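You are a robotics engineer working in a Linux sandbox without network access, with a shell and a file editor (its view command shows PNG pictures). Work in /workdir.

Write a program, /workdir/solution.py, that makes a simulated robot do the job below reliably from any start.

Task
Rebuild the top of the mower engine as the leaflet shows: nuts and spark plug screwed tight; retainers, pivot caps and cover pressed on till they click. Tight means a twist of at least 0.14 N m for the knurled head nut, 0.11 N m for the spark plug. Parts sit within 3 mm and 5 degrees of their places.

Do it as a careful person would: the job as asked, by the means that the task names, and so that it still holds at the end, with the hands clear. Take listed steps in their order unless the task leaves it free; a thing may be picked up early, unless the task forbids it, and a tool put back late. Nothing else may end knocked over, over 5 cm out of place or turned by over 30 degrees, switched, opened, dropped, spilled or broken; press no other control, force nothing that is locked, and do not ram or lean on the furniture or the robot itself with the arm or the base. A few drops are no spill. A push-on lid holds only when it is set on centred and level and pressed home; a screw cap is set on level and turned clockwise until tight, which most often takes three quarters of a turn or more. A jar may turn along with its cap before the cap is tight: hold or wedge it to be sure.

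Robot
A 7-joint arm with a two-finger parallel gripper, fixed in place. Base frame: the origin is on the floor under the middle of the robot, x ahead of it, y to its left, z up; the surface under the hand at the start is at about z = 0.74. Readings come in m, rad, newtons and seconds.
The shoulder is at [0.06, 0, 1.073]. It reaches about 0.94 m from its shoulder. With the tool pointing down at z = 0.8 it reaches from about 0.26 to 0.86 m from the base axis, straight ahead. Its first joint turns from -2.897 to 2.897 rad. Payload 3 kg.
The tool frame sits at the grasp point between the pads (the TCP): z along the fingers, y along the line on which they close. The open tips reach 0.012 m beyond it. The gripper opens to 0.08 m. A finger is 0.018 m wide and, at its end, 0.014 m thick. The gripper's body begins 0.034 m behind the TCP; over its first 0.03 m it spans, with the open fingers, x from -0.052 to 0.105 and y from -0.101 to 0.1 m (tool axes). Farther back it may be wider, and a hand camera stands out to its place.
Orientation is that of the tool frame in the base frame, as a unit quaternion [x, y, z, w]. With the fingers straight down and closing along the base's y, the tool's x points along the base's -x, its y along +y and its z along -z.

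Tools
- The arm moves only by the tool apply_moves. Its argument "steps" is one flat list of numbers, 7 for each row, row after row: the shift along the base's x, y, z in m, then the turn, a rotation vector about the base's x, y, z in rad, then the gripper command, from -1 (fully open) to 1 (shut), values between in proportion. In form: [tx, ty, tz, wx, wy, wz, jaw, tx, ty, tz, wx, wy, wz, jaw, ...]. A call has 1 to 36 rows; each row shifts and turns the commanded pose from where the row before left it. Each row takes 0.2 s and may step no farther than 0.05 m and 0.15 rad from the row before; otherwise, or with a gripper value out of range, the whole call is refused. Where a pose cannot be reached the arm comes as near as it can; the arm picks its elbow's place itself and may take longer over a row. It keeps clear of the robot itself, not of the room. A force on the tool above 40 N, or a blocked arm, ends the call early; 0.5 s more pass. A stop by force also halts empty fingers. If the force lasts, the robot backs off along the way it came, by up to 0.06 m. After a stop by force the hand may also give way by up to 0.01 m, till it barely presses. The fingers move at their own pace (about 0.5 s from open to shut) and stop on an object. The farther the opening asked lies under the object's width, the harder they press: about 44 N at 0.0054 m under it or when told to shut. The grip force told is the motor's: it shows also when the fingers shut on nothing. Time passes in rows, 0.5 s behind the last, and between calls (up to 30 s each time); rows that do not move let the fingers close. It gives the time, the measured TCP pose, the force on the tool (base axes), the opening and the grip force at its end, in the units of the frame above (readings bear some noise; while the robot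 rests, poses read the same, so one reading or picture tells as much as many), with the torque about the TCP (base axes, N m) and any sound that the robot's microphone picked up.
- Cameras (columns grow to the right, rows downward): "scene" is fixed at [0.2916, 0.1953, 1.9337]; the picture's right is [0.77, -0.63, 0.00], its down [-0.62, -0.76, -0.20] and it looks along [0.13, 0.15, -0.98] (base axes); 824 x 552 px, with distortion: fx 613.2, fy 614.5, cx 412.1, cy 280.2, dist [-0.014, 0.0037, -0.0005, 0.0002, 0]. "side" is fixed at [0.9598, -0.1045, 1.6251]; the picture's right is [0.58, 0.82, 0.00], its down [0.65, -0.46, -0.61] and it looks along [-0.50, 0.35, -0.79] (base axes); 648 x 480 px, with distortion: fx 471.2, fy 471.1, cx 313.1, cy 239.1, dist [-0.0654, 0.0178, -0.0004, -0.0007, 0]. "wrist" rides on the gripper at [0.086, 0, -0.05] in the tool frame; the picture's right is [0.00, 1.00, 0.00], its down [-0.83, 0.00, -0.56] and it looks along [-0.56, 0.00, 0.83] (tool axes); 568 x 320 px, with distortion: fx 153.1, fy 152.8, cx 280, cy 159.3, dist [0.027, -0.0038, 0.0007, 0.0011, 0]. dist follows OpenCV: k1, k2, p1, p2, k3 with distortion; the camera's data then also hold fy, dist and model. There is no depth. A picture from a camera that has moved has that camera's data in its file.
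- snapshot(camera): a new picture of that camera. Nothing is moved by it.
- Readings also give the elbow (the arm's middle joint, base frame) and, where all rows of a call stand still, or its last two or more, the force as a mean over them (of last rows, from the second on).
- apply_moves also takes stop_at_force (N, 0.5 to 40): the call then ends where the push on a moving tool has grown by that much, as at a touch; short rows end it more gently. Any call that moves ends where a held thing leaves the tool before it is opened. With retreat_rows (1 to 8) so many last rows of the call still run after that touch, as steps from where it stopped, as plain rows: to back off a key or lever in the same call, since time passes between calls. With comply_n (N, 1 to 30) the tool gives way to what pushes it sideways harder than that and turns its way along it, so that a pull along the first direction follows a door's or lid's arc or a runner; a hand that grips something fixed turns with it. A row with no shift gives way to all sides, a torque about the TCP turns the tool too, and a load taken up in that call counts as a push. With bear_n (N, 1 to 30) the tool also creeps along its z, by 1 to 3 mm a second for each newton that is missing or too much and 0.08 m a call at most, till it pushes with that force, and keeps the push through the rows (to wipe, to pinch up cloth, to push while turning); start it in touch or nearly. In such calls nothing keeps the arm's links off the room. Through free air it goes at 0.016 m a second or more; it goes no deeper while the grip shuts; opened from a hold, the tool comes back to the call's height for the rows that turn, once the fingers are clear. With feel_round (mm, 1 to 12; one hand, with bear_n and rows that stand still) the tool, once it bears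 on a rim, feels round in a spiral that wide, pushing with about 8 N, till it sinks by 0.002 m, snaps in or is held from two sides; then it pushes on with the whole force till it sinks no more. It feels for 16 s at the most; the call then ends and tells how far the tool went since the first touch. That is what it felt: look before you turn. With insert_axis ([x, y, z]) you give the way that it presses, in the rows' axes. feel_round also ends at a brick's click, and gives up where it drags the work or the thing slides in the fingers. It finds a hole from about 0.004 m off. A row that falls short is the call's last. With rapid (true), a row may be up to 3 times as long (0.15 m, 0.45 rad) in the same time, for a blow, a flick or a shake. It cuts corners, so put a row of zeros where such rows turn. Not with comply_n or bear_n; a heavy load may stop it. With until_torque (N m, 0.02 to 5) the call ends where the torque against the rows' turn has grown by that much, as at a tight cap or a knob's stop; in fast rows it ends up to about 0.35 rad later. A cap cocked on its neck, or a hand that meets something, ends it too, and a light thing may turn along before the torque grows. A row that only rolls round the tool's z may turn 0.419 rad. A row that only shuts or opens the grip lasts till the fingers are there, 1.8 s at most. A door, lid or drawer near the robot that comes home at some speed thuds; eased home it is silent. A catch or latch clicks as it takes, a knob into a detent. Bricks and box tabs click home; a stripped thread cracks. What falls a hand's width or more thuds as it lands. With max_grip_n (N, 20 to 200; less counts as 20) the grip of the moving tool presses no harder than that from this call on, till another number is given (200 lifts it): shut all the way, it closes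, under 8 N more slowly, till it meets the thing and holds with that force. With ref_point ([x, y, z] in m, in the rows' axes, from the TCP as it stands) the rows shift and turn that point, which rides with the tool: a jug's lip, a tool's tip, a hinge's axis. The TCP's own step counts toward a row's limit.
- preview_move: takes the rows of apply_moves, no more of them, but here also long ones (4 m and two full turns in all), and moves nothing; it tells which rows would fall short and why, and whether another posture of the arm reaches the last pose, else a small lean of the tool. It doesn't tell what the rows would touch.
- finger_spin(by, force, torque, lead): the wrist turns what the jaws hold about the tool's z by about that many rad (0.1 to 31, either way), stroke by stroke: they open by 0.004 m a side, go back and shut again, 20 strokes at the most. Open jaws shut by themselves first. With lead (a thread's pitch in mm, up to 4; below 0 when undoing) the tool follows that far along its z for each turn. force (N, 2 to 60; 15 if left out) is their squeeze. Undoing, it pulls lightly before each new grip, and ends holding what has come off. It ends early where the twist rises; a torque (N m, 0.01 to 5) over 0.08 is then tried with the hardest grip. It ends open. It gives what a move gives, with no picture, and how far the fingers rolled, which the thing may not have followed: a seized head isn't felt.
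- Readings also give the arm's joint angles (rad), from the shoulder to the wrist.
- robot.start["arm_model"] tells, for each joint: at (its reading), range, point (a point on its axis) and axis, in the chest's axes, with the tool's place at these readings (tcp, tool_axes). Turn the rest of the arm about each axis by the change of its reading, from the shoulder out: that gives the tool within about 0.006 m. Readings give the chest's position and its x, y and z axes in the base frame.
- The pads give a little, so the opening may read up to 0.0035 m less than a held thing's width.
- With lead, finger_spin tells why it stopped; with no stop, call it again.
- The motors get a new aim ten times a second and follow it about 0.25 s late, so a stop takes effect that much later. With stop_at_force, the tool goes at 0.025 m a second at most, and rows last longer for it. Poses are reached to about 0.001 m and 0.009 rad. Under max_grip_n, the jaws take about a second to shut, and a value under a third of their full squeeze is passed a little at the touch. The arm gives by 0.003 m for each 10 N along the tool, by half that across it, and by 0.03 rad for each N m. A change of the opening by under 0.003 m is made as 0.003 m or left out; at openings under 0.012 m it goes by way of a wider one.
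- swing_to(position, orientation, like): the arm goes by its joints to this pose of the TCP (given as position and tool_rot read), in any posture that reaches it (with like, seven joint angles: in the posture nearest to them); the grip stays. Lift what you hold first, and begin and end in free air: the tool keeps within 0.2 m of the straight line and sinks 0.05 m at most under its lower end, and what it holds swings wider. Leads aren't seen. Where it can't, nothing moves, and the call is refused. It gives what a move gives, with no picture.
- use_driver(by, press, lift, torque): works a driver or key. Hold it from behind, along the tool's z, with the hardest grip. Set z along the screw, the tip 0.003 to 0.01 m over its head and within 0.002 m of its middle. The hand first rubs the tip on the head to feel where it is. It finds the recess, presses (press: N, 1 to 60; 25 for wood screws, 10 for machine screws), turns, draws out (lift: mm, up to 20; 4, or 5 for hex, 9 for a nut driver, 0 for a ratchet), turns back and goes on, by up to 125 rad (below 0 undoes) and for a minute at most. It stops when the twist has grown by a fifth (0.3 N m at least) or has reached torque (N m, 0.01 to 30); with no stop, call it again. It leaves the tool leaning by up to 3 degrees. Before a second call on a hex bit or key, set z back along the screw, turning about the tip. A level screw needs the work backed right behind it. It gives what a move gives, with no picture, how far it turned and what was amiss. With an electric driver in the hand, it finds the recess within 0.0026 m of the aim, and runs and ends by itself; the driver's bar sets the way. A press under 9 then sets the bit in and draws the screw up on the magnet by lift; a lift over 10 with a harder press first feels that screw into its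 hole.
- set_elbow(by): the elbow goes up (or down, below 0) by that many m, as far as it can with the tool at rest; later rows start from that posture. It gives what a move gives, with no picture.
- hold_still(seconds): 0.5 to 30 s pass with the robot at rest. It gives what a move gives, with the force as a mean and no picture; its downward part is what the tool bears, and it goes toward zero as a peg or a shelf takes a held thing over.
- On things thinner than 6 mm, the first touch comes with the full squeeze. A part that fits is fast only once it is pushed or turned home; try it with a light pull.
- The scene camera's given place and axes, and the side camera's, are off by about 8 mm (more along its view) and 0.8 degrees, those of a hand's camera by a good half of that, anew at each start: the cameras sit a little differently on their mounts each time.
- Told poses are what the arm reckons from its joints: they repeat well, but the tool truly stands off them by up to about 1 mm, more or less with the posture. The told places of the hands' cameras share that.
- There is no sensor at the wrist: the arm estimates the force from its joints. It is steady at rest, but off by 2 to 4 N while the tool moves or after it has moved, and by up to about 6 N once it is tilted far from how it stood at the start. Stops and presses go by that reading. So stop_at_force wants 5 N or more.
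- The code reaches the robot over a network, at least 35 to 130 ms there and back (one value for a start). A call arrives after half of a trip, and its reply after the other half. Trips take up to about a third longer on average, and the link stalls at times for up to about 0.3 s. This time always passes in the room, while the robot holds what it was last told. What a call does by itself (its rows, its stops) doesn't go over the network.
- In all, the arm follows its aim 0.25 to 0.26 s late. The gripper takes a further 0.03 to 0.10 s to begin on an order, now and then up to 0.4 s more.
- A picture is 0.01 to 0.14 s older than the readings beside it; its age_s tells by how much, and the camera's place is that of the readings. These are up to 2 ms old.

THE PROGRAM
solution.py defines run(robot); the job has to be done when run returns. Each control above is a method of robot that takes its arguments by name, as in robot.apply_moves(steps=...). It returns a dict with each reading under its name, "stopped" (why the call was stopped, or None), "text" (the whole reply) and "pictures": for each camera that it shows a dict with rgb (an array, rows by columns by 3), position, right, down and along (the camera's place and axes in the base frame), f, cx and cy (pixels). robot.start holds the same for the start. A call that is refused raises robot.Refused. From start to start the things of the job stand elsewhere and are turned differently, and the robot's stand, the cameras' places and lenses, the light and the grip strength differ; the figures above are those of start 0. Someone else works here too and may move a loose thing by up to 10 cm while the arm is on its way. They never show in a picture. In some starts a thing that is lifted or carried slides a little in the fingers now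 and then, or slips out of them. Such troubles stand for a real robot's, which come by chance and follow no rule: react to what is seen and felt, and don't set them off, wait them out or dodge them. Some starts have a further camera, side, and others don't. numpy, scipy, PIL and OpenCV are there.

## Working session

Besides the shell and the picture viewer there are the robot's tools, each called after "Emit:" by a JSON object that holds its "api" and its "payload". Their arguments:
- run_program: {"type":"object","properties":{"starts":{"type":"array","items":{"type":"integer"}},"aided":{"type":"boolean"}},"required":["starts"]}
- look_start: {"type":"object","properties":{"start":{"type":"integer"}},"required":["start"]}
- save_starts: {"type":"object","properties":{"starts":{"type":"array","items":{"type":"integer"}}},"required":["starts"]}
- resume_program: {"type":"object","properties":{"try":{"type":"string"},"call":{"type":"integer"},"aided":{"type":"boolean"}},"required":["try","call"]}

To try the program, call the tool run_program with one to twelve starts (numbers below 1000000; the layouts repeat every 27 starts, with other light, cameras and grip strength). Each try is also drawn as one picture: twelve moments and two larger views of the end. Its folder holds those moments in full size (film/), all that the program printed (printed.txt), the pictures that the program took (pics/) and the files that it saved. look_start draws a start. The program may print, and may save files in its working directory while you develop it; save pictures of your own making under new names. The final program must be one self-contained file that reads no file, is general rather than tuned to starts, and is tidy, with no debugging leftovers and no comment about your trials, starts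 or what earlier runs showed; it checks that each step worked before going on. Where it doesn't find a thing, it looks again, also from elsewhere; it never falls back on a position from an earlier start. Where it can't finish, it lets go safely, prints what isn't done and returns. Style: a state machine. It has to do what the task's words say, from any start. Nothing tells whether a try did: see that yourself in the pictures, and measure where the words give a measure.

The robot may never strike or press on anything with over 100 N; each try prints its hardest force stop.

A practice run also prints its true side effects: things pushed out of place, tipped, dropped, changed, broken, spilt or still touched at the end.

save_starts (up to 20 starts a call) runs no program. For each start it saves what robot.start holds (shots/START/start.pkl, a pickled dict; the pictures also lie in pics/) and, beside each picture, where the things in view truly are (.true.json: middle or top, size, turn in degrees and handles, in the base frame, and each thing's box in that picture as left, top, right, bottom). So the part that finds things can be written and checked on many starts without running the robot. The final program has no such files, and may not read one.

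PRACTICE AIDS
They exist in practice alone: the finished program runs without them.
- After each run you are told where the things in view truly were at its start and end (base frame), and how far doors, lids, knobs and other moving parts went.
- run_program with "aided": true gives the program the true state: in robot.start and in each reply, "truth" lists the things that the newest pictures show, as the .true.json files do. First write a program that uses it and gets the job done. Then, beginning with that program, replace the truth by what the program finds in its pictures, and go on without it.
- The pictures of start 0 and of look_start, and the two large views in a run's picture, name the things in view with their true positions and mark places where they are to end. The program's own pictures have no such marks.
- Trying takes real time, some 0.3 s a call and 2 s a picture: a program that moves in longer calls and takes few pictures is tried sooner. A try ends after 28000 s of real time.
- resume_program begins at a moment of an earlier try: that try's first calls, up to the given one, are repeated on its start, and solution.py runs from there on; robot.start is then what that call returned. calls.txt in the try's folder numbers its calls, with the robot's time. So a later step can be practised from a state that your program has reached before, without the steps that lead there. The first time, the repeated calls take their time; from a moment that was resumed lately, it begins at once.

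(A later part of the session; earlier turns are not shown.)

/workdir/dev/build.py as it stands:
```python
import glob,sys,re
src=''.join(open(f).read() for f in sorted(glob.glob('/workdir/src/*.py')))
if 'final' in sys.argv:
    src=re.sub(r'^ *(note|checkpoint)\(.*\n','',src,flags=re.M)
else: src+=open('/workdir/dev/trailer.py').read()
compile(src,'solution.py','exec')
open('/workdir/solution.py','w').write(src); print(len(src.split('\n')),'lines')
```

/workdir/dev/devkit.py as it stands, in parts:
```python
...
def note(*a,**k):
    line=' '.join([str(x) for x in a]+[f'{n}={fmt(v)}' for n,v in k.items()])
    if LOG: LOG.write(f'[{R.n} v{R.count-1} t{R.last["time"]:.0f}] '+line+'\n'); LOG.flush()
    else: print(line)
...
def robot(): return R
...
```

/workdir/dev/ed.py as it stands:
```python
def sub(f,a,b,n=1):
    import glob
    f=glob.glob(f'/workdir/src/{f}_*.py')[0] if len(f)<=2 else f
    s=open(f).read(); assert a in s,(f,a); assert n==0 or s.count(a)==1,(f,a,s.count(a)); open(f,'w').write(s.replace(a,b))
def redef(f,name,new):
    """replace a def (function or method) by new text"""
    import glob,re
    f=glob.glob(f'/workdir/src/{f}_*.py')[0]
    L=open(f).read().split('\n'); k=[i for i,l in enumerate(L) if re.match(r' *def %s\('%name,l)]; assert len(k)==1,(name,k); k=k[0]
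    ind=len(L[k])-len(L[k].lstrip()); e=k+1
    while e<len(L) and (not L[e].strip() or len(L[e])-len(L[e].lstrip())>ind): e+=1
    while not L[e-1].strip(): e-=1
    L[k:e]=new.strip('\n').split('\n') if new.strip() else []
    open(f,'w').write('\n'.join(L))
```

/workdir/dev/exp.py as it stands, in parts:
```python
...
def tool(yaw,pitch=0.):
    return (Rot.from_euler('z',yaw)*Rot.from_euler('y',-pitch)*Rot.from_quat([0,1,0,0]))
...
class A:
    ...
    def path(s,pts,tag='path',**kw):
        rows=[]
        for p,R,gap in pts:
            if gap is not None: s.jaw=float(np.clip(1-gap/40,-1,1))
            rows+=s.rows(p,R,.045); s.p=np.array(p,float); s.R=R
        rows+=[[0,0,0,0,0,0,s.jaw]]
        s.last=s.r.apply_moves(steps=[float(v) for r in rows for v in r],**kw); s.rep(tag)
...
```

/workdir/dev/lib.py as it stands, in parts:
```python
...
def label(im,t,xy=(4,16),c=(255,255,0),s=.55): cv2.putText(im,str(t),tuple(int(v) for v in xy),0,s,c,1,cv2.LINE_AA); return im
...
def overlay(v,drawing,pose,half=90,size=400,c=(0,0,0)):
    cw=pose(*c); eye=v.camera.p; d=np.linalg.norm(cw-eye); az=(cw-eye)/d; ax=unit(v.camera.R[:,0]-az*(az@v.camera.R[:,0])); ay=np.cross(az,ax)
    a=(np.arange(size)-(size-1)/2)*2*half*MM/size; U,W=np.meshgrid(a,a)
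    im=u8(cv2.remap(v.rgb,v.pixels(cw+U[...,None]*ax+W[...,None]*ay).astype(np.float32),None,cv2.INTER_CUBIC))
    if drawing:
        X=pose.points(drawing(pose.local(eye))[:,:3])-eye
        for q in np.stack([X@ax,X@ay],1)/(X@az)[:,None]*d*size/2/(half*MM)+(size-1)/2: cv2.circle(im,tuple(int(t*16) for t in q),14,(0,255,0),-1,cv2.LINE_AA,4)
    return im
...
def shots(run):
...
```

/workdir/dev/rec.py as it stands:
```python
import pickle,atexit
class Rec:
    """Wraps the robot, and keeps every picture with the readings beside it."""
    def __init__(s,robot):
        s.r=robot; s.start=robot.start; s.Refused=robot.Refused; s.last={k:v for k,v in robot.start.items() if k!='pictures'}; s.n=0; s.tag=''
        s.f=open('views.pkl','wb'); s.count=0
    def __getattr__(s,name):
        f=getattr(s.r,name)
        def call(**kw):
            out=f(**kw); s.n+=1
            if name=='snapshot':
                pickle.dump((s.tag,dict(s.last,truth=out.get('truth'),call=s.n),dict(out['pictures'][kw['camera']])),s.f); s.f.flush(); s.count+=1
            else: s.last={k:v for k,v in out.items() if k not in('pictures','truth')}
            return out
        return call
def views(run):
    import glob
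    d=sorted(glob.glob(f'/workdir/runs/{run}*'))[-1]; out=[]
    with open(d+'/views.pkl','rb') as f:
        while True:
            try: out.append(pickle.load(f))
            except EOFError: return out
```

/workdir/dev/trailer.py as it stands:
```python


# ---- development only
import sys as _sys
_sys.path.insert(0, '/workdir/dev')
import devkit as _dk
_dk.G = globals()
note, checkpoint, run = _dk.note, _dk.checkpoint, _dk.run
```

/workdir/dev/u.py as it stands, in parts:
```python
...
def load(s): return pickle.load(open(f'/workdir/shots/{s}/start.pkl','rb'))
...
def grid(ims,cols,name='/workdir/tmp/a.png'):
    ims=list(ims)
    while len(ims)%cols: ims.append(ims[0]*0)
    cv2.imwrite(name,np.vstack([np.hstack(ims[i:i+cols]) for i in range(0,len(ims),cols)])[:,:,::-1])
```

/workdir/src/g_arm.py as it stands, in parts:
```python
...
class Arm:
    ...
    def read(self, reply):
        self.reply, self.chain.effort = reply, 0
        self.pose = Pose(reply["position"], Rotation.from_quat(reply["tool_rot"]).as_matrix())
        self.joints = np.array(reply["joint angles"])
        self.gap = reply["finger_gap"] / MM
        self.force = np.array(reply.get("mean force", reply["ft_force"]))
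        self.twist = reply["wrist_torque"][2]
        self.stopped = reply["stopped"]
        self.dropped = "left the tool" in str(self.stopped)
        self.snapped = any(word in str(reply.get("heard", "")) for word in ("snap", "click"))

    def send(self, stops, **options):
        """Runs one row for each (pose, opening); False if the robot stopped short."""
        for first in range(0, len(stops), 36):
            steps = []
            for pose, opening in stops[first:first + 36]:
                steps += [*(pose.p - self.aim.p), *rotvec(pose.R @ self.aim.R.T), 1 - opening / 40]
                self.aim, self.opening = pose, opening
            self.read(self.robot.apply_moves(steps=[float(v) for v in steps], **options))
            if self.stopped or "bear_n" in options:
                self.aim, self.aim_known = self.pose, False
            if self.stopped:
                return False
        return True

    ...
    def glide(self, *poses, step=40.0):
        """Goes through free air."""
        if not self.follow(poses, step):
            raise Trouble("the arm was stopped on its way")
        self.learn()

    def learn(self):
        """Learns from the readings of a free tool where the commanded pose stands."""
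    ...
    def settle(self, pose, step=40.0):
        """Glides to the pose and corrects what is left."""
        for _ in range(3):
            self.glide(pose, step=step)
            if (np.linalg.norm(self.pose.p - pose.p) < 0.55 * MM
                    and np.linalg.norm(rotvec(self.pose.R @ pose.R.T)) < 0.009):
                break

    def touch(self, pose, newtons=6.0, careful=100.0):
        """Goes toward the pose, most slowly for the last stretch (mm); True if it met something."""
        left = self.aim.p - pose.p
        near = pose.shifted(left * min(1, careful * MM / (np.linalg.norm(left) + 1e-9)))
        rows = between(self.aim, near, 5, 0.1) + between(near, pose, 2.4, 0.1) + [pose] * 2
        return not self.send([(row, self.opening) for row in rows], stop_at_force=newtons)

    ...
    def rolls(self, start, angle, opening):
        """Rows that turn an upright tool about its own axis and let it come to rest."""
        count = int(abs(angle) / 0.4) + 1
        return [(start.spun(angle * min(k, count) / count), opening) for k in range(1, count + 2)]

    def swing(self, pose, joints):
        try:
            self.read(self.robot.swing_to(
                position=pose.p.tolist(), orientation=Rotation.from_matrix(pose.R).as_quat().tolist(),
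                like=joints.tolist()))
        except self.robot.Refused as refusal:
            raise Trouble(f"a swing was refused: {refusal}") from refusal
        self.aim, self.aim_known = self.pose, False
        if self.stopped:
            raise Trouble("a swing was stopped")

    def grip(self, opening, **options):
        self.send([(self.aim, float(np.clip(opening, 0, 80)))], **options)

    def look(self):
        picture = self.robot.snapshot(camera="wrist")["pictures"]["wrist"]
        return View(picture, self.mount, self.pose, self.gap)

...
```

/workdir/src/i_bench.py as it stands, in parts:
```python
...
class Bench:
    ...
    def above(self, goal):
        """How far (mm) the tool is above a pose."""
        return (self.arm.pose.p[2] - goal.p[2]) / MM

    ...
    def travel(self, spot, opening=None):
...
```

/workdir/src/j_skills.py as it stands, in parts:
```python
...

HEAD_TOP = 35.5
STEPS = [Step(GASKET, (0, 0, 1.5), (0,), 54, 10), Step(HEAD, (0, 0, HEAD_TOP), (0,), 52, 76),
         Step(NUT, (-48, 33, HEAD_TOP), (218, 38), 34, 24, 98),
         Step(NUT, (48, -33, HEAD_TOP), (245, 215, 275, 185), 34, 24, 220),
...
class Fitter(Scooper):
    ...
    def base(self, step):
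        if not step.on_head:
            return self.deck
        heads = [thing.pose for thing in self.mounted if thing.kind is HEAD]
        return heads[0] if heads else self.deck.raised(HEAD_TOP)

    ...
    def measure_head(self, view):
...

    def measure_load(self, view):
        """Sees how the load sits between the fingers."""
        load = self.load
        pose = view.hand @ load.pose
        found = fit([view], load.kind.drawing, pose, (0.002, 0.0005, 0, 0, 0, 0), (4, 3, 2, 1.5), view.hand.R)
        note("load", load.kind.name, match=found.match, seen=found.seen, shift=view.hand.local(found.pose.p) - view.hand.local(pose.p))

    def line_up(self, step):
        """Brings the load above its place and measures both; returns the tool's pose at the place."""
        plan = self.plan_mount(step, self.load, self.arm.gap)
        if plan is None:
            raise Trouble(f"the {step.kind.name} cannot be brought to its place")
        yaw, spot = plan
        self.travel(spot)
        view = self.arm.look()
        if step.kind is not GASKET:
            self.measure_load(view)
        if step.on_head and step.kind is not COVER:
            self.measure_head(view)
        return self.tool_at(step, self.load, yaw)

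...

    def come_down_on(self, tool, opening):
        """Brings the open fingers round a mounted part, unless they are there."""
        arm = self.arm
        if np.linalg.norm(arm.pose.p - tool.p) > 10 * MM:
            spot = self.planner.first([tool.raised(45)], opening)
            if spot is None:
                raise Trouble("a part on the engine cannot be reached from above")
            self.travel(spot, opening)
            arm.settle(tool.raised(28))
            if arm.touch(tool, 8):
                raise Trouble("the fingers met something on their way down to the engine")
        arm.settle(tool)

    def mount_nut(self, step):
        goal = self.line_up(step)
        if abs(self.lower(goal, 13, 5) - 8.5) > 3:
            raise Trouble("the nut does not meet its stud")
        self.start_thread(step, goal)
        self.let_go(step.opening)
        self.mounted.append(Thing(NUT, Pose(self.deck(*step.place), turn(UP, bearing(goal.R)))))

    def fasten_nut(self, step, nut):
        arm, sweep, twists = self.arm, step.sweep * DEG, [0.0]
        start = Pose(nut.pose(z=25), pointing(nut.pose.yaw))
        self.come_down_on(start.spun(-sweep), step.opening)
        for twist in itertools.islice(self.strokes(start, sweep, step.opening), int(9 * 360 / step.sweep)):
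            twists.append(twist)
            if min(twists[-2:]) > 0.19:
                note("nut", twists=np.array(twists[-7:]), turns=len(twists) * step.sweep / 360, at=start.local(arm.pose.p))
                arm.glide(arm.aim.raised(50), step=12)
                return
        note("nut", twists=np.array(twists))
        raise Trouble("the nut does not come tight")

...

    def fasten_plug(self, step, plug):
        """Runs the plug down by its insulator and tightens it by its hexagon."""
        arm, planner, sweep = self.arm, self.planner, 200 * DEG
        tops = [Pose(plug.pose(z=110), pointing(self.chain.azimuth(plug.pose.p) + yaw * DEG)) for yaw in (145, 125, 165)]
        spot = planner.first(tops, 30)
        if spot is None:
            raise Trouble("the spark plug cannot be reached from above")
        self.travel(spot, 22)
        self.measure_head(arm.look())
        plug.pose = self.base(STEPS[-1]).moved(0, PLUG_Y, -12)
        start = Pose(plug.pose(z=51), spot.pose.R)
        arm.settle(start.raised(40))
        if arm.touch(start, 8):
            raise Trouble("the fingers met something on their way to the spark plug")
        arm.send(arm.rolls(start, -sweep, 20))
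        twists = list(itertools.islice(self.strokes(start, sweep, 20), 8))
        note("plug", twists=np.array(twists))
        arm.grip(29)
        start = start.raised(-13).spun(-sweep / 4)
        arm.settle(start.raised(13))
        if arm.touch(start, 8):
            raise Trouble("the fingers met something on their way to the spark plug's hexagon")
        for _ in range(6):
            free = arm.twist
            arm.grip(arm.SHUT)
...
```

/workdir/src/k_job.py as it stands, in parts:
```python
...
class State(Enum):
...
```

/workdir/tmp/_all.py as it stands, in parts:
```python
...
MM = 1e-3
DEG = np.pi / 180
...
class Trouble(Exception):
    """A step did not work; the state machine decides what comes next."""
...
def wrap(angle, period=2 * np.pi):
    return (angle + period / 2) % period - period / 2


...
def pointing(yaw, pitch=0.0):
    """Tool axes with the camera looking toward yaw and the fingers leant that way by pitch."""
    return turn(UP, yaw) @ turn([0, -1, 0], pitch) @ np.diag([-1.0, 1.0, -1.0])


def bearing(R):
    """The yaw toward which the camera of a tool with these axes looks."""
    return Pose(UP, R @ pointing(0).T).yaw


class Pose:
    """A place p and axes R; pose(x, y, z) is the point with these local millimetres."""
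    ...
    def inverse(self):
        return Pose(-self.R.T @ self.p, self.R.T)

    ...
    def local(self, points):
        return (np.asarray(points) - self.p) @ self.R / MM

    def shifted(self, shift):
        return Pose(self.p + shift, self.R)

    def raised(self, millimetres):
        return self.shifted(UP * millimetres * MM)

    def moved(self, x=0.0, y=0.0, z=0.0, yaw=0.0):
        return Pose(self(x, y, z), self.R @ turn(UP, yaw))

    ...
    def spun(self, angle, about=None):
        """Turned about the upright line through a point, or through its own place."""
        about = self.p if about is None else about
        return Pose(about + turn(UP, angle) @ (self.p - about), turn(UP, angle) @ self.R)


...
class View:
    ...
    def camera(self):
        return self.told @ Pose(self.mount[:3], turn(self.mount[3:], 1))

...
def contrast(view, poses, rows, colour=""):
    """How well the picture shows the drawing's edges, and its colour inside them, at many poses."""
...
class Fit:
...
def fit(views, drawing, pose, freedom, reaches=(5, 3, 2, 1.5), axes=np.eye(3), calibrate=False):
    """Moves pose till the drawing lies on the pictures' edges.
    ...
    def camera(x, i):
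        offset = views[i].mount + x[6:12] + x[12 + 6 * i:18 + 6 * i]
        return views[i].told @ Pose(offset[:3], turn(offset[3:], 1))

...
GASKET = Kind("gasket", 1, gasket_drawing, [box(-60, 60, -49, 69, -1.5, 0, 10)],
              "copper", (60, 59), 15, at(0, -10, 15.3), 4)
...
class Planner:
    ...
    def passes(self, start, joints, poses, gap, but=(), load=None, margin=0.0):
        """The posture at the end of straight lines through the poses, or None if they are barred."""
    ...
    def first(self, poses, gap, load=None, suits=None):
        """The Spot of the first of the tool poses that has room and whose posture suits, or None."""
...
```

```bash
cd /workdir; cat > tmp/t2.py <<'E'
import sys,time; sys.path.insert(0,'/workdir/dev')
from lib import *
V=shots('047_start0'); ims=[]
for k in (27,28,46,48,49,50):
    v=V[k]; 
    if v.load: ims.append(label(overlay(v,v.load.kind.drawing,v.hand@v.load.pose,40,400,(0,0,8)),k))
    else: ims.append(label(overlay(v,None,v.hand,40,400,(0,0,40)),k))
grid(ims,3)
E
python tmp/t2.py; awk '$1>=152 && $1<=167' runs/047_start0/trace.txt | cut -c1-170 | sed 's/apply_moves//'; grep -n "def grid" -A8 dev/u.py
```

```text
152  n10 {'stop_at_force': 8} t304.9 p[0.3899, 0.2786, 0.7586] F[-0.2, -0.1, 0.7] T[-0.17, 0.01, -0.07] g0.0277 0.1 q[0.667, 0.405, 0.023, 2.573, -0.052, 0.168
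153  n3  t306.1 p[0.3899, 0.2787, 0.7586] F[-0.3, 0.2, 0.8] T[-0.19, 0.01, -0.07] g0.0277 0.1 q[0.667, 0.405, 0.023, 2.573, -0.052, 0.168, 0.473] 
154  n1  t307.1 p[0.3899, 0.2786, 0.7585] F[0.2, -0.1, 0.1] T[-0.19, 0.05, -0.02] g0.0168 44.1 q[0.667, 0.405, 0.023, 2.573, -0.052, 0.168, 0.473] 
155  n6  t308.8 p[0.39, 0.2778, 0.8081] F[-0.7, -0.4, -0.2] T[0.02, -0.14, -0.06] g0.0168 43.6 q[0.649, 0.243, 0.044, 2.611, -0.035, 0.291, 0.457] 
156  n11  t311.6 p[0.3903, 0.2776, 1.0825] F[1.1, -1.7, 1.2] T[0.08, 0.16, -0.15] g0.0165 43.5 q[0.667, -0.36, 0.03, 2.421, 0.012, 1.082, 0.421] 
157 swing_to n0  t315.9 p[0.4754, 0.4718, 1.0822] F[-0.3, -0.8, -0.4] T[0.06, -0.03, -0.18] g0.0165 43.7 q[0.775, 0.237, 0.08, 1.73, -0.016, 1.176, -2.159] 
158  n7  t317.9 p[0.476, 0.4722, 0.9885] F[1.0, -1.1, 0.8] T[0.09, 0.09, 0.05] g0.0165 44.1 q[0.819, 0.323, 0.035, 1.854, -0.019, 0.963, -2.166] 
160  n4  t319.3 p[0.4754, 0.4723, 0.9679] F[0.1, -0.8, 3.2] T[0.28, 0.13, -0.05] g0.0162 44.1 q[0.815, 0.349, 0.038, 1.873, -0.021, 0.922, -2.162] 
161  n3  t320.4 p[0.4755, 0.4723, 0.9679] F[-1.9, 2.1, 3.8] T[0.05, -0.03, -0.09] g0.0162 44.3 q[0.81, 0.351, 0.04, 1.871, -0.01, 0.923, -2.173] 
162  n3  t321.6 p[0.4755, 0.4723, 0.9679] F[-1.7, 2.2, 3.8] T[0.04, -0.01, -0.09] g0.0162 44.2 q[0.81, 0.351, 0.04, 1.871, -0.01, 0.923, -2.173] 
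163  n11 {'stop_at_force': 5} t322.9 p[0.4761, 0.4722, 0.9678] F[0.8, 1.4, 1.7] T[0.0, -0.02, -0.04] g0.0158 43.8 q[0.808, 0.349, 0.042, 1.873, -0.012, 0.92, -
164  n12 {'stop_at_force': 20} t324.2 p[0.4759, 0.4722, 0.9684] F[-0.1, 0.4, 0.1] T[-0.17, -0.05, -0.24] g0.0158 43.9 q[0.808, 0.349, 0.045, 1.871, -0.024, 0.9
165  n3  t325.4 p[0.4761, 0.4718, 0.9884] F[1.3, -0.3, -0.3] T[-0.09, 0.08, -0.15] g0.0 34.6 q[0.801, 0.321, 0.051, 1.857, -0.017, 0.962, -2.159] {'stopped': '
166  n1  t326.4 p[0.4761, 0.4718, 0.9884] F[1.3, 0.2, 0.2] T[0.08, 0.11, -0.13] g0.0079 0.1 q[0.801, 0.323, 0.051, 1.855, -0.017, 0.962, -2.159] 
167  n12 {'stop_at_force': 20} t329.3 p[0.4755, 0.4715, 1.0333] F[0.5, 0.1, -0.4] T[0.0, -0.11, -0.17] g0.0079 0.0 q[0.794, 0.274, 0.059, 1.806, -0.016, 1.061,
38:def grid(ims,cols,name='/workdir/tmp/a.png'):
39-    ims=list(ims)
40-    while len(ims)%cols: ims.append(ims[0]*0)
41-    cv2.imwrite(name,np.vstack([np.hstack(ims[i:i+cols]) for i in range(0,len(ims),cols)])[:,:,::-1])
```

View /workdir/tmp/a.png

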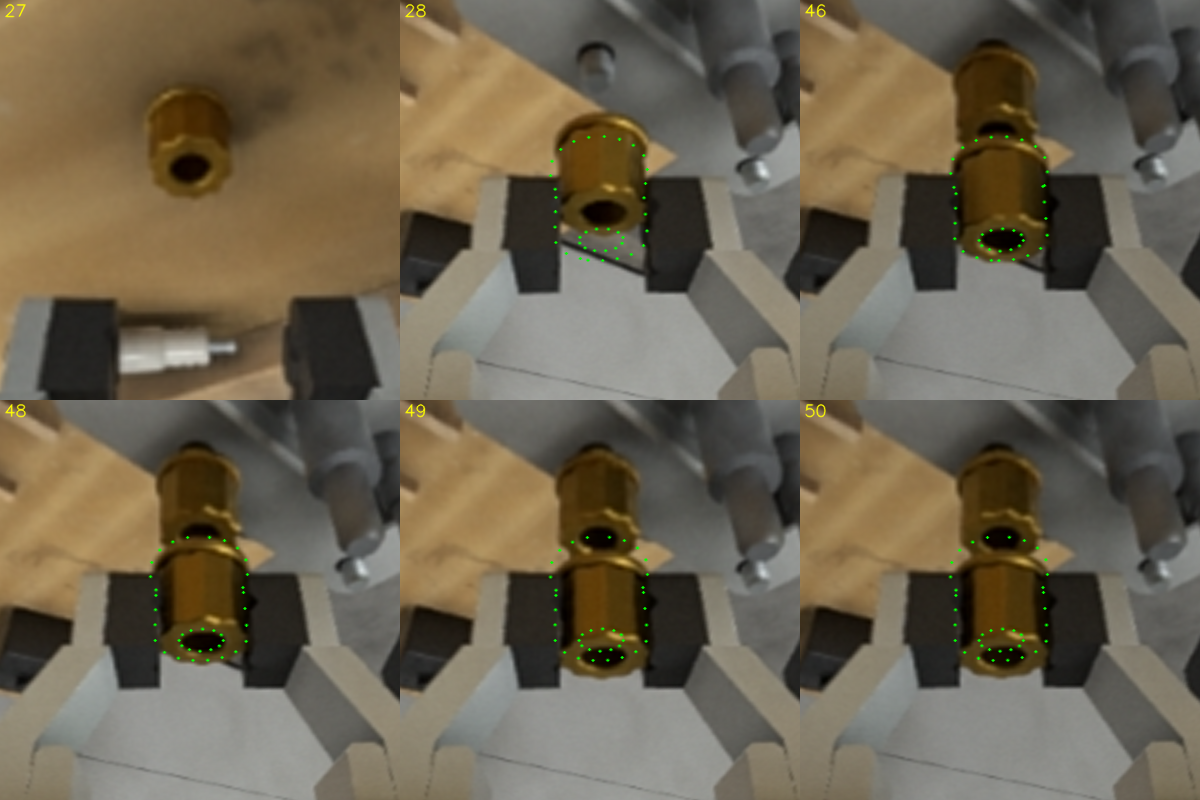

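```bash
cd /workdir; ls runs/047_start6/ck | grep FASTEN; cat > tmp/hook.py <<'E'
arm=job.arm; step=job.steps[0]; nut=job.mounted[-1]; sweep=step.sweep*DEG
start = Pose(nut.pose(z=25), pointing(nut.pose.yaw))
job.come_down_on(start.spun(-sweep), step.opening)
def back():
    arm.grip(24); n=int(abs(wrap(bearing(arm.aim.R)-bearing(start.R)))/DEG)+1
    arm.send(arm.rolls(start.spun(-n*DEG),n*DEG,24)); arm.learn()
for k in range(36):
    back(); arm.grip(0); g=arm.gap
    th=(0.1,0.15,0.2,0.25)[k%4]
    arm.send(arm.rolls(start,-sweep,0),until_torque=th)
    note('stroke',k,th=th,turned=wrap(bearing(start.R)-bearing(arm.pose.R))/DEG,twist=arm.twist,g0=g,gap=arm.gap,stopped=bool(arm.stopped))
    if k in (2,34):
        back(); arm.grip(0); tw=[]; gs=[]
        for j in range(1,17):
            arm.send([(start.spun(-0.1*j),0)]); tw.append(arm.twist); gs.append(arm.gap)
        note('slow',tw=np.array(tw),gap=np.array(gs))
    if k in (3,35):
        back()
        r=arm.robot.finger_spin(by=0.7,force=60,torque=0.2,lead=0.01); arm.read(r); arm.aim=arm.pose; arm.aim_known=False; arm.opening=arm.gap
        note('spin',turned=wrap(bearing(start.R)-bearing(arm.pose.R))/DEG,text=r['text'][:400].replace('\n',' | '))
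job.state=State.DONE
E
echo /workdir/runs/047_start6/ck/$(ls runs/047_start6/ck | grep FASTEN | sed -n 3p) | tee tmp/resume.txt
```

```text
0115_FASTEN.pkl
0138_FASTEN.pkl
0162_FASTEN.pkl
0298_FASTEN.pkl
0440_FASTEN.pkl
0582_FASTEN.pkl
0723_FASTEN.pkl
0864_FASTEN.pkl
/workdir/runs/047_start6/ck/0162_FASTEN.pkl
```

Emit:
{"api": "resume_program", "payload": {"try": "047_start6", "call": 162}}

```text
start 6: the program ran to its end; ended at 566 s after 191 calls; force stops 0; side effects: none; picture: runs/048_start6/film.png
truly, at the start (base frame, m): copper head gasket middle [0.329, 0.614, 0.755], turned -34.0 degrees; cylinder head middle [0.197, 0.425, 0.78], turned -32.0 degrees; push rod middle [0.647, 0.196, 0.808], turned -44.0 degrees; valve spring middle [0.435, 0.099, 0.75], turned -81.0 degrees; rocker arm middle [0.155, 0.689, 0.745], turned -90.0 degrees; push rod middle [0.684, 0.158, 0.808], turned -44.0 degrees; valve spring middle [0.548, 0.044, 0.75], turned 44.0 degrees; rocker arm middle [0.277, 0.733, 0.745], turned 162.0 degrees; knurled head nut middle [0.502, 0.188, 0.749], turned 104.0 degrees; knurled head nut middle [0.406, 0.135, 0.749], turned 35.0 degrees; knurled head nut middle [0.722, 0.443, 0.749], turned -24.0 degrees; knurled head nut middle [0.369, 0.223, 0.749], turned -122.0 degrees; spark plug middle [0.72, -0.004, 0.75], turned 170.0 degrees; spring retainer middle [0.606, -0.013, 0.744], turned -123.0 degrees; spring retainer middle [0.765, 0.109, 0.744], turned 137.0 degrees; red pivot cap middle [0.575, 0.384, 0.748], turned -142.0 degrees
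truly, at the end (base frame, m): copper head gasket middle [0.422, 0.352, 0.901], turned -45.0 degrees; cylinder head middle [0.423, 0.352, 0.942], turned -45.0 degrees; push rod middle [0.647, 0.196, 0.808], turned -44.0 degrees; valve spring middle [0.435, 0.099, 0.75], turned -81.0 degrees; rocker arm middle [0.555, 0.484, 0.745], turned 105.0 degrees; push rod middle [0.684, 0.158, 0.808], turned -44.0 degrees; valve spring middle [0.548, 0.044, 0.75], turned 44.0 degrees; rocker arm middle [0.277, 0.733, 0.745], turned 162.0 degrees; knurled head nut middle [0.502, 0.188, 0.749], turned 104.0 degrees; knurled head nut middle [0.406, 0.135, 0.749], turned 35.0 degrees; knurled head nut middle [0.404, 0.402, 0.944], turned -172.0 degrees; knurled head nut middle [0.369, 0.223, 0.749], turned -122.0 degrees; spark plug middle [0.72, -0.004, 0.75], turned 170.0 degrees; spring retainer middle [0.606, -0.013, 0.744], turned -123.0 degrees; spring retainer middle [0.765, 0.109, 0.744], turned 137.0 degrees; red pivot cap middle [0.575, 0.384, 0.748], turned -142.0 degrees
```

```bash
cd /workdir; grep -v '!!' $(ls -d runs/048*)/notes.txt | cut -c1-520; grep '!!' $(ls -d runs/048*)/notes.txt | cut -c1-300 | head -5
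```

```text
[169 v-1 t318] stroke 0 th=0.10 turned=98.0 twist=0.09 g0=15.9 gap=15.9 stopped=0
[173 v-1 t325] stroke 1 th=0.15 turned=98.1 twist=-0.08 g0=16.3 gap=15.9 stopped=0
[177 v-1 t331] stroke 2 th=0.20 turned=98.0 twist=0.03 g0=16.6 gap=15.9 stopped=0
[196 v-1 t349] slow tw=(0.05,0.08,0.01,0.07,0.03,0.08,0.02,0.01,0.05,0.02,0.10,0.01,0.14,0.07,0.05,-0.01) gap=(15.9,15.9,15.9,15.9,15.9,15.9,15.9,15.9,15.9,15.9,15.9,15.9,15.9,15.9,15.9,15.9)
[200 v-1 t355] stroke 3 th=0.25 turned=98.0 twist=0.05 g0=15.9 gap=15.9 stopped=0
[203 v-1 t365] spin turned=40.1 text=time: 364.7 | position: [0.4041, 0.402, 0.961] | tool_rot: [0.918, -0.396, 0.002, 0.001] | ft_force: [-1.7, -1.2, 2.8] | mean force: [-1.64, -1.31, 2.73] | wrist_torque: [0.1, -0.31, 0.01] | finger_gap: 0.027 | grip_force: 0.0 | joint angles: [0.503, 0.098, 0.363, 2.262, -0.052, 0.789, -1.424] | elbow: [0.1399, 0.0769, 1.3799] | chest position: [0.0001, 0.0, 1.073] | chest axes: [[1.0, 0.0, 0.0], [0.0, 1.0, 0.0], [0.0,
[207 v-1 t370] stroke 4 th=0.10 turned=98.0 twist=-0.03 g0=15.9 gap=15.9 stopped=0
[211 v-1 t378] stroke 5 th=0.15 turned=97.8 twist=-0.01 g0=15.9 gap=15.9 stopped=0
[215 v-1 t384] stroke 6 th=0.20 turned=98.0 twist=0.07 g0=16.3 gap=15.9 stopped=0
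[219 v-1 t390] stroke 7 th=0.25 turned=97.8 twist=-0.01 g0=16.3 gap=15.9 stopped=0
[223 v-1 t397] stroke 8 th=0.10 turned=98.0 twist=0.08 g0=16.3 gap=15.9 stopped=0
[227 v-1 t403] stroke 9 th=0.15 turned=98.0 twist=0.00 g0=16.3 gap=15.9 stopped=0
[231 v-1 t410] stroke 10 th=0.20 turned=98.2 twist=0.03 g0=16.3 gap=15.9 stopped=0
[235 v-1 t416] stroke 11 th=0.25 turned=98.2 twist=0.13 g0=16.6 gap=15.9 stopped=0
[239 v-1 t421] stroke 12 th=0.10 turned=6.0 twist=0.06 g0=16.3 gap=16.3 stopped=1
[243 v-1 t425] stroke 13 th=0.15 turned=17.1 twist=-0.08 g0=16.6 gap=16.6 stopped=1
[247 v-1 t430] stroke 14 th=0.20 turned=98.2 twist=0.06 g0=16.6 gap=16.6 stopped=0
[251 v-1 t436] stroke 15 th=0.25 turned=98.3 twist=0.18 g0=15.9 gap=15.9 stopped=0
[255 v-1 t442] stroke 16 th=0.10 turned=97.8 twist=-0.04 g0=15.9 gap=15.5 stopped=0
[259 v-1 t448] stroke 17 th=0.15 turned=98.0 twist=0.04 g0=16.3 gap=15.9 stopped=0
[263 v-1 t454] stroke 18 th=0.20 turned=98.1 twist=0.06 g0=16.3 gap=15.5 stopped=0
[267 v-1 t461] stroke 19 th=0.25 turned=98.0 twist=0.07 g0=15.9 gap=15.5 stopped=0
[271 v-1 t468] stroke 20 th=0.10 turned=98.4 twist=0.02 g0=15.9 gap=15.5 stopped=0
[275 v-1 t474] stroke 21 th=0.15 turned=98.2 twist=0.09 g0=16.3 gap=15.5 stopped=0
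[279 v-1 t481] stroke 22 th=0.20 turned=80.4 twist=0.05 g0=16.3 gap=15.5 stopped=1
[283 v-1 t485] stroke 23 th=0.25 turned=10.8 twist=0.26 g0=16.3 gap=15.9 stopped=1
[287 v-1 t489] stroke 24 th=0.10 turned=4.3 twist=0.10 g0=15.9 gap=15.5 stopped=1
[291 v-1 t494] stroke 25 th=0.15 turned=5.8 twist=0.00 g0=15.9 gap=15.5 stopped=1
[295 v-1 t498] stroke 26 th=0.20 turned=8.1 twist=0.08 g0=15.9 gap=15.5 stopped=1
[299 v-1 t502] stroke 27 th=0.25 turned=8.3 twist=0.17 g0=15.9 gap=15.5 stopped=1
[303 v-1 t506] stroke 28 th=0.10 turned=5.9 twist=0.17 g0=15.9 gap=15.5 stopped=1
[307 v-1 t510] stroke 29 th=0.15 turned=5.2 twist=0.22 g0=15.9 gap=15.5 stopped=1
[311 v-1 t514] stroke 30 th=0.20 turned=6.2 twist=0.00 g0=15.9 gap=15.5 stopped=1
[315 v-1 t518] stroke 31 th=0.25 turned=8.4 twist=0.03 g0=15.9 gap=15.5 stopped=1
[319 v-1 t522] stroke 32 th=0.10 turned=5.5 twist=0.11 g0=15.9 gap=15.5 stopped=1
[323 v-1 t526] stroke 33 th=0.15 turned=5.9 twist=0.29 g0=15.9 gap=15.5 stopped=1
[327 v-1 t531] stroke 34 th=0.20 turned=6.6 twist=-0.04 g0=15.9 gap=15.5 stopped=1
[346 v-1 t548] slow tw=(0.06,0.34,0.40,0.20,0.14,0.18,0.12,-0.01,0.13,0.37,0.26,0.36,0.13,0.07,-0.06,0.07) gap=(15.5,15.9,16.3,16.6,16.6,16.6,16.3,15.9,15.5,15.9,16.3,16.6,16.6,16.6,16.3,15.9)
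[350 v-1 t553] stroke 35 th=0.25 turned=8.3 twist=0.11 g0=15.9 gap=15.5 stopped=1
[353 v-1 t566] spin turned=9.2 text=time: 566.1 | position: [0.4037, 0.4018, 0.9611] | tool_rot: [0.991, -0.137, -0.001, -0.001] | ft_force: [-0.4, 0.2, 1.1] | mean force: [-0.38, 0.2, 1.06] | wrist_torque: [-0.04, -0.16, -0.03] | finger_gap: 0.0255 | grip_force: 0.1 | joint angles: [0.325, 0.105, 0.541, 2.264, -0.073, 0.789, -1.951] | elbow: [0.144, 0.073, 1.3799] | chest position: [0.0001, 0.0, 1.073] | chest axes: [[1.0, 0.0, 0.0], [0.0, 1.0, 0.0], [0
[203 v-1 t365] !! {'fingers rolled': 0.698, 'strokes': 1}
[239 v-1 t421] !! {'stopped': 'stopped in row 2: the torque grew by the amount asked; the commanded pose is now the measured one', 'stopped in row 2': 'the torque grew by the amount asked; the commanded pose is now the measured one'}
[243 v-1 t425] !! {'stopped': 'stopped in row 3: the torque grew by the amount asked; the commanded pose is now the measured one', 'stopped in row 3': 'the torque grew by the amount asked; the commanded pose is now the measured one'}
[279 v-1 t481] !! {'stopped': 'stopped in row 5: the torque grew by the amount asked; the commanded pose is now the measured one', 'stopped in row 5': 'the torque grew by the amount asked; the commanded pose is now the measured one'}
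[283 v-1 t485] !! {'stopped': 'stopped in row 2: the torque grew by the amount asked; the commanded pose is now the measured one', 'stopped in row 2': 'the torque grew by the amount asked; the commanded pose is now the measured one'}
```

```bash
cd /workdir; rm tmp/hook.py; cat > tmp/e.py <<'E'
import sys; sys.path.insert(0,'/workdir/dev')
from ed import *
redef('j','strokes','''
    def screw(self, start, sweep, opening, strokes):
        """Turns a part clockwise, hold after hold; True once it has twice borne TIGHT unmoved."""
        arm, stalls = self.arm, 0
        self.come_down_on(start, opening)
        for k in range(strokes):
            arm.send([(start, arm.SHUT)])
            start = arm.centred(start)
            held = arm.gap > 8
            arm.send(arm.rolls(start, -sweep, arm.SHUT), until_torque=TIGHT)
            if not held or arm.gap < 8 or (arm.stopped and not arm.stalled):
                raise Trouble("the fingers lost their hold while screwing")
            start = arm.centred(start)
            gone = wrap(bearing(start.R) - bearing(arm.pose.R) - sweep / 2) + sweep / 2
            stalls = stalls + 1 if arm.stalled else 0
            if arm.stalled: note("stall", k, gone=gone / DEG, gap=arm.gap, twist=arm.twist)
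            arm.grip(opening)
            if stalls == 3:
                return True
            if not arm.send(arm.rolls(start.spun(-gone), gone, opening)):
                raise Trouble("the fingers met something while screwing")
            arm.learn()
        return False
''')
sub('j','            if arm.stalled: note("stall"','            if arm.stalled:\n                note("stall"')
sub('j','has twice borne TIGHT unmoved','has borne TIGHT three times running')
sub('j','HEAD_TOP = 35.5\n','HEAD_TOP = 35.5\nTIGHT = 0.22        # N m: more than nuts and plug need, less than the pads slip at\n')
redef('j','come_down_on','''
    def come_down_on(self, tool, opening):
        """Brings the open fingers round a part on the engine."""
        arm = self.arm
        if np.linalg.norm(arm.pose.p - tool.p) > 16 * MM:
            spot = self.planner.first([tool.raised(55)], opening)
            if spot is None:
                raise Trouble("a part on the engine cannot be reached from above")
            self.travel(spot, opening)
        arm.opening = opening
        arm.settle(tool.raised(max(self.above(tool), 0)))
        if self.above(tool) > 2 and arm.touch(tool, 8, 30):
            raise Trouble("the fingers met something on their way down to the engine")
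        arm.settle(tool)
''')
redef('j','fasten_nut','''
    def fasten_nut(self, step, nut):
        start = Pose(nut.pose(z=25), pointing(nut.pose.yaw))
        if not self.screw(start, step.sweep * DEG, step.opening, int(10 * 360 / step.sweep)):
            raise Trouble("the nut does not come tight")
        self.arm.glide(self.arm.aim.raised(50), step=12)
''')
redef('j','fasten_plug','''
    def fasten_plug(self, step, plug):
        """Runs the plug down by its insulator and tightens it by its hexagon, between the valves."""
        planner, sweep = self.planner, 80 * DEG
        tops = [Pose(plug.pose(z=106), pointing(self.base(step).yaw + yaw * DEG)) for yaw in (130, 310)]
        spot = planner.first(tops, 30, suits=lambda top, joints: planner.passes(
            top, joints, [top.raised(-69), top.raised(-69).spun(-sweep)], 30, self.mounted) is not None)
        if spot is None:
            raise Trouble("the spark plug cannot be reached from above")
        self.travel(spot, 22)
        self.measure_head(self.arm.look())
        plug.pose = self.base(step).moved(*step.place)
        self.screw(Pose(plug.pose(z=51), spot.pose.R), sweep, 20, 12)
        if not self.screw(Pose(plug.pose(z=37), spot.pose.R), sweep, 29, 24):
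            raise Trouble("the spark plug does not come tight")
        self.arm.glide(self.arm.aim.raised(60), step=12)
''')
sub('g','''        self.dropped = ''','''        self.stalled = "torque grew" in str(self.stopped)
        self.dropped = ''')
sub('g','''    def swing(self''','''    def centred(self, pose):
        """The pose, shifted toward where the fixed thing between the jaws has drawn the tool."""
        across = self.pose.R[:, 1] * [1, 1, 0]
        return pose.shifted(across * (across @ (self.pose.p - pose.p)) / 2)

    def swing(self''')
redef('j','lower','''
    def lower(self, goal, careful, newtons=6.0):
        """Lowers the load till it rests, slowly from a height (mm) on; returns how high it rests."""
        arm = self.arm
        arm.settle(goal.raised(self.above(goal)), 15)
        for _ in range(3):
            height = self.above(goal)
            arm.touch(goal.raised(-5), newtons, careful + 8)
            note("lower", above=self.above(goal), off=goal.local(arm.pose.p)[:2], force=arm.force)
            if arm.dropped:
                raise Trouble(f"the {self.load.kind.name} slipped out of the fingers")
            if self.above(goal) < 2.5 or height - self.above(goal) < 1.5:
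                break
        return self.above(goal)
''')
redef('j','measure_load','''
    def measure_load(self, view):
        """Sees whether the load has slid down between the fingers."""
        load, hand = self.load, view.hand
        pose = hand @ load.pose
        poses = [pose.raised(-slide) for slide in np.arange(-4, 16, 0.7)]
        rows = load.kind.drawing(pose.local(view.camera.p))
        found = fit([view], load.kind.drawing, poses[np.argmax(contrast(view, poses, rows, load.kind.colour))],
                    (0.0003, 0.0003, 0.005, 0, 0, 0), (3, 2, 1.5))
        slide = (pose.p - found.pose.p)[2] / MM
        note("load", load.kind.name, match=found.match, seen=found.seen, slide=slide)
        if found.match > 0.5 and abs(slide) > 2.5:
            load.pose = hand.inverse() @ pose.raised(-slide)
''')
sub('j','''        if step.kind is not GASKET:
            self.measure_load(view)
''','''        self.measure_load(view)
''')
sub('j','if abs(self.lower(goal, 13, 5) - 8.5) > 3:','if not 4 < self.lower(goal, 13, 5) < 15:')
E
python tmp/e.py; python dev/build.py
```

```text
2220 lines
```

Emit:
{"api": "run_program", "payload": {"starts": [3,0,5,6], "aided": true}}

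```text
start 3: the program crashed; ended at 500 s after 294 calls; force stops 0; side effects: eng nut2 is still touched; picture: runs/049_start3/film.png
truly, at the start (base frame, m): copper head gasket middle [0.325, 0.631, 0.755], turned -38.0 degrees; cylinder head middle [0.169, 0.53, 0.78], turned 110.0 degrees; push rod middle [0.677, 0.316, 0.808], turned -46.0 degrees; valve spring middle [0.6, 0.103, 0.75], turned 57.0 degrees; rocker arm middle [0.244, 0.834, 0.745], turned 172.0 degrees; push rod middle [0.712, 0.277, 0.808], turned -46.0 degrees; valve spring middle [0.673, 0.481, 0.75], turned -108.0 degrees; rocker arm middle [0.407, 0.706, 0.745], turned 1.0 degrees; knurled head nut middle [0.539, 0.266, 0.749], turned -26.0 degrees; knurled head nut middle [0.514, 0.223, 0.749], turned 132.0 degrees; knurled head nut middle [0.703, -0.018, 0.749], turned 86.0 degrees; knurled head nut middle [0.553, 0.21, 0.749], turned 41.0 degrees; spark plug middle [0.45, 0.205, 0.75], turned -124.0 degrees; spring retainer middle [0.557, 0.576, 0.744], turned 118.0 degrees; spring retainer middle [0.755, 0.442, 0.744], turned 97.0 degrees; red pivot cap middle [0.589, 0.148, 0.748], turned 51.0 degrees
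truly, at the end (base frame, m): copper head gasket middle [0.457, 0.459, 0.901], turned -45.0 degrees; cylinder head middle [0.457, 0.458, 0.942], turned -45.0 degrees; push rod middle [0.677, 0.316, 0.808], turned -46.0 degrees; valve spring middle [0.6, 0.103, 0.75], turned 57.0 degrees; rocker arm middle [0.244, 0.834, 0.745], turned 172.0 degrees; push rod middle [0.712, 0.277, 0.808], turned -46.0 degrees; valve spring middle [0.673, 0.481, 0.75], turned -108.0 degrees; rocker arm middle [0.407, 0.706, 0.745], turned 1.0 degrees; knurled head nut middle [0.44, 0.508, 0.944], turned 39.0 degrees; knurled head nut middle [0.514, 0.223, 0.749], turned 132.0 degrees; knurled head nut middle [0.461, 0.393, 0.951], turned 63.0 degrees; knurled head nut middle [0.553, 0.21, 0.749], turned 41.0 degrees; spark plug middle [0.45, 0.205, 0.75], turned -124.0 degrees; spring retainer middle [0.69, 0.15, 0.744], turned -76.0 degrees; spring retainer middle [0.755, 0.442, 0.744], turned 97.0 degrees; red pivot cap middle [0.589, 0.148, 0.748], turned 51.0 degrees
Traceback (most recent call last):
  File "/workdir/dev/devkit.py", line 78, in run
    job.run()
    ~~~~~~~^^
  File "solution.py", line 2100, in run
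    self.state = getattr(self, "on_" + self.state.name.lower())()
                 ~~~~~~~~~~~~~~~~~~~~~~~~~~~~~~~~~~~~~~~~~~~~~~^^
  File "solution.py", line 2142, in on_fasten
    self.fasten(self.steps[0])
    ~~~~~~~~~~~^^^^^^^^^^^^^^^
  File "solution.py", line 2055, in fasten
    skills[step.kind](step, self.mounted[-1])
    ~~~~~~~~~~~~~~~~~^^^^^^^^^^^^^^^^^^^^^^^^
  File "solution.py", line 2017, in fasten_nut
    if not self.screw(start, step.sweep * DEG, step.opening, int(10 * 360 / step.sweep)):
           ~~~~~~~~~~^^^^^^^^^^^^^^^^^^^^^^^^^^^^^^^^^^^^^^^^^^^^^^^^^^^^^^^^^^^^^^^^^^^
  File "solution.py", line 1974, in screw
    arm.send([(start, arm.SHUT)])
    ~~~~~~~~^^^^^^^^^^^^^^^^^^^^^
  File "solution.py", line 941, in send
    self.read(self.robot.apply_moves(steps=[float(v) for v in steps], **options))
              ~~~~~~~~~~~~~~~~~~~~~~^^^^^^^^^^^^^^^^^^^^^^^^^^^^^^^^^^^^^^^^^^^^
  File "/workdir/dev/devkit.py", line 51, in call
    out=f(**kw); s.n+=1; s.cpu1=time.process_time()
Refused: row 1 steps farther than a row can; nothing moved

start 0: the program ran to its end; ended at 381 s after 202 calls; force stops 0; side effects: none; picture: runs/049_start0/film.png
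truly, at the start (base frame, m): copper head gasket middle [0.352, 0.639, 0.755], turned -45.0 degrees; cylinder head middle [0.282, 0.479, 0.78], turned 61.0 degrees; push rod middle [0.792, 0.309, 0.808], turned -55.0 degrees; valve spring middle [0.792, 0.112, 0.75], turned -63.0 degrees; rocker arm middle [0.493, 0.662, 0.745], turned -95.0 degrees; push rod middle [0.821, 0.265, 0.808], turned -55.0 degrees; valve spring middle [0.622, 0.263, 0.75], turned -72.0 degrees; rocker arm middle [0.112, 0.561, 0.745], turned -97.0 degrees; knurled head nut middle [0.645, 0.06, 0.749], turned 83.0 degrees; knurled head nut middle [0.571, 0.204, 0.749], turned 74.0 degrees; knurled head nut middle [0.703, 0.12, 0.749], turned -41.0 degrees; knurled head nut middle [0.389, 0.279, 0.749], turned 146.0 degrees; spark plug middle [0.472, 0.281, 0.75], turned -160.0 degrees; spring retainer middle [0.594, 0.497, 0.744], turned -80.0 degrees; spring retainer middle [0.773, 0.195, 0.744], turned 91.0 degrees; red pivot cap middle [0.69, 0.368, 0.748], turned 101.0 degrees
truly, at the end (base frame, m): copper head gasket middle [0.34, 0.645, 0.75], turned -43.0 degrees; cylinder head middle [0.282, 0.479, 0.78], turned 61.0 degrees; push rod middle [0.792, 0.309, 0.808], turned -55.0 degrees; valve spring middle [0.792, 0.112, 0.75], turned -63.0 degrees; rocker arm middle [0.493, 0.662, 0.745], turned -95.0 degrees; push rod middle [0.821, 0.265, 0.808], turned -55.0 degrees; valve spring middle [0.622, 0.263, 0.75], turned -72.0 degrees; rocker arm middle [0.112, 0.561, 0.745], turned -97.0 degrees; knurled head nut middle [0.645, 0.06, 0.749], turned 83.0 degrees; knurled head nut middle [0.571, 0.204, 0.749], turned 74.0 degrees; knurled head nut middle [0.703, 0.12, 0.749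], turned -41.0 degrees; knurled head nut middle [0.389, 0.279, 0.749], turned 146.0 degrees; spark plug middle [0.472, 0.281, 0.75], turned -160.0 degrees; spring retainer middle [0.594, 0.497, 0.744], turned -80.0 degrees; spring retainer middle [0.773, 0.195, 0.744], turned 91.0 degrees; red pivot cap middle [0.69, 0.368, 0.748], turned 101.0 degrees
Trouble: the arm was stopped on its way.
Trouble: the gasket is not where it was.
Trouble: the fingers did not find the gasket.
Trouble: the fingers did not find the gasket.
Trouble: the fingers did not find the gasket.
Trouble: the gasket did not tip up.
Not done: gasket, head, nut, nut, nut, nut, spark plug, spring, spring, retainer, retainer, push rod, push rod, rocker, rocker, pivot cap, pivot cap, cover.

start 5: the program ran to its end; ended at 360 s after 169 calls; force stops 0; side effects: none; picture: runs/049_start5/film.png
truly, at the start (base frame, m): copper head gasket middle [0.745, 0.125, 0.755], turned -90.0 degrees; cylinder head middle [0.587, 0.19, 0.78], turned -56.0 degrees; push rod middle [0.719, -0.414, 0.808], turned -95.0 degrees; valve spring middle [0.552, -0.259, 0.75], turned -64.0 degrees; rocker arm middle [0.577, 0.053, 0.745], turned 72.0 degrees; push rod middle [0.713, -0.466, 0.808], turned -95.0 degrees; valve spring middle [0.505, -0.244, 0.75], turned -97.0 degrees; rocker arm middle [0.556, 0.324, 0.745], turned 80.0 degrees; knurled head nut middle [0.595, -0.253, 0.749], turned 114.0 degrees; knurled head nut middle [0.645, -0.385, 0.749], turned -179.0 degrees; knurled head nut middle [0.531, -0.337, 0.749], turned 115.0 degrees; knurled head nut middle [0.531, -0.55, 0.749], turned 135.0 degrees; spark plug middle [0.59, -0.073, 0.75], turned 178.0 degrees; spring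 retainer middle [0.628, -0.49, 0.744], turned -158.0 degrees; spring retainer middle [0.807, -0.279, 0.744], turned -19.0 degrees; red pivot cap middle [0.821, -0.207, 0.748], turned -1.0 degrees
truly, at the end (base frame, m): copper head gasket middle [0.697, -0.099, 0.901], turned -90.0 degrees; cylinder head middle [0.587, 0.19, 0.78], turned -56.0 degrees; push rod middle [0.719, -0.414, 0.808], turned -95.0 degrees; valve spring middle [0.552, -0.259, 0.75], turned -64.0 degrees; rocker arm middle [0.577, 0.053, 0.745], turned 72.0 degrees; push rod middle [0.713, -0.466, 0.808], turned -95.0 degrees; valve spring middle [0.505, -0.244, 0.75], turned -97.0 degrees; rocker arm middle [0.556, 0.324, 0.745], turned 80.0 degrees; knurled head nut middle [0.595, -0.253, 0.749], turned 114.0 degrees; knurled head nut middle [0.645, -0.385, 0.749], turned -179.0 degrees; knurled head nut middle [0.531, -0.337, 0.749], turned 115.0 degrees; knurled head nut middle [0.531, -0.55, 0.749], turned 135.0 degrees; spark plug middle [0.59, -0.073, 0.75], turned 178.0 degrees; spring retainer middle [0.628, -0.49, 0.744], turned -158.0 degrees; spring retainer middle [0.807, -0.279, 0.744], turned -19.0 degrees; red pivot cap middle [0.821, -0.207, 0.748], turned -1.0 degrees
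Trouble: the spark plug cannot be reached.
Trouble: the spark plug cannot be reached.
Trouble: the spark plug cannot be reached.
Trouble: the spark plug cannot be reached.
Trouble: the spark plug cannot be reached.
Trouble: the spark plug cannot be reached.
Not done: head, nut, nut, nut, nut, spark plug, spring, spring, retainer, retainer, push rod, push rod, rocker, rocker, pivot cap, pivot cap, cover.

start 6: the program ran to its end; ended at 493 s after 277 calls; force stops 0; side effects: eng nut0 is still touched; picture: runs/049_start6/film.png
truly, at the start (base frame, m): copper head gasket middle [0.329, 0.614, 0.755], turned -34.0 degrees; cylinder head middle [0.197, 0.425, 0.78], turned -32.0 degrees; push rod middle [0.647, 0.196, 0.808], turned -44.0 degrees; valve spring middle [0.435, 0.099, 0.75], turned -81.0 degrees; rocker arm middle [0.155, 0.689, 0.745], turned -90.0 degrees; push rod middle [0.684, 0.158, 0.808], turned -44.0 degrees; valve spring middle [0.548, 0.044, 0.75], turned 44.0 degrees; rocker arm middle [0.277, 0.733, 0.745], turned 162.0 degrees; knurled head nut middle [0.502, 0.188, 0.749], turned 104.0 degrees; knurled head nut middle [0.406, 0.135, 0.749], turned 35.0 degrees; knurled head nut middle [0.722, 0.443, 0.749], turned -24.0 degrees; knurled head nut middle [0.369, 0.223, 0.749], turned -122.0 degrees; spark plug middle [0.72, -0.004, 0.75], turned 170.0 degrees; spring retainer middle [0.606, -0.013, 0.744], turned -123.0 degrees; spring retainer middle [0.765, 0.109, 0.744], turned 137.0 degrees; red pivot cap middle [0.575, 0.384, 0.748], turned -142.0 degrees
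truly, at the end (base frame, m): copper head gasket middle [0.422, 0.352, 0.901], turned -45.0 degrees; cylinder head middle [0.423, 0.352, 0.942], turned -45.0 degrees; push rod middle [0.647, 0.196, 0.808], turned -44.0 degrees; valve spring middle [0.435, 0.099, 0.75], turned -81.0 degrees; rocker arm middle [0.715, -0.136, 0.745], turned 78.0 degrees; push rod middle [0.684, 0.158, 0.808], turned -44.0 degrees; valve spring middle [0.548, 0.044, 0.75], turned 44.0 degrees; rocker arm middle [0.277, 0.733, 0.745], turned 162.0 degrees; knurled head nut middle [0.503, 0.189, 1.3], turned 105.0 degrees; knurled head nut middle [0.406, 0.135, 0.749], turned 35.0 degrees; knurled head nut middle [0.404, 0.402, 0.944], turned -171.0 degrees; knurled head nut middle [0.369, 0.223, 0.749], turned -122.0 degrees; spark plug middle [0.72, -0.004, 0.75], turned 170.0 degrees; spring retainer middle [0.606, -0.013, 0.744], turned -123.0 degrees; spring retainer middle [0.765, 0.109, 0.744], turned 137.0 degrees; red pivot cap middle [0.575, 0.384, 0.748], turned -142.0 degrees
Trouble: a swing was refused: it found no way there; nothing moved.
Trouble: a swing was refused: it found no way there; nothing moved.
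Trouble: a swing was refused: it found no way there; nothing moved.
Trouble: a swing was refused: it found no way there; nothing moved.
Trouble: a swing was refused: it found no way there; nothing moved.
Trouble: a swing was refused: it found no way there; nothing moved.
Not done: nut, nut, nut, spark plug, spring, spring, retainer, retainer, push rod, push rod, rocker, rocker, pivot cap, pivot cap, cover.
```

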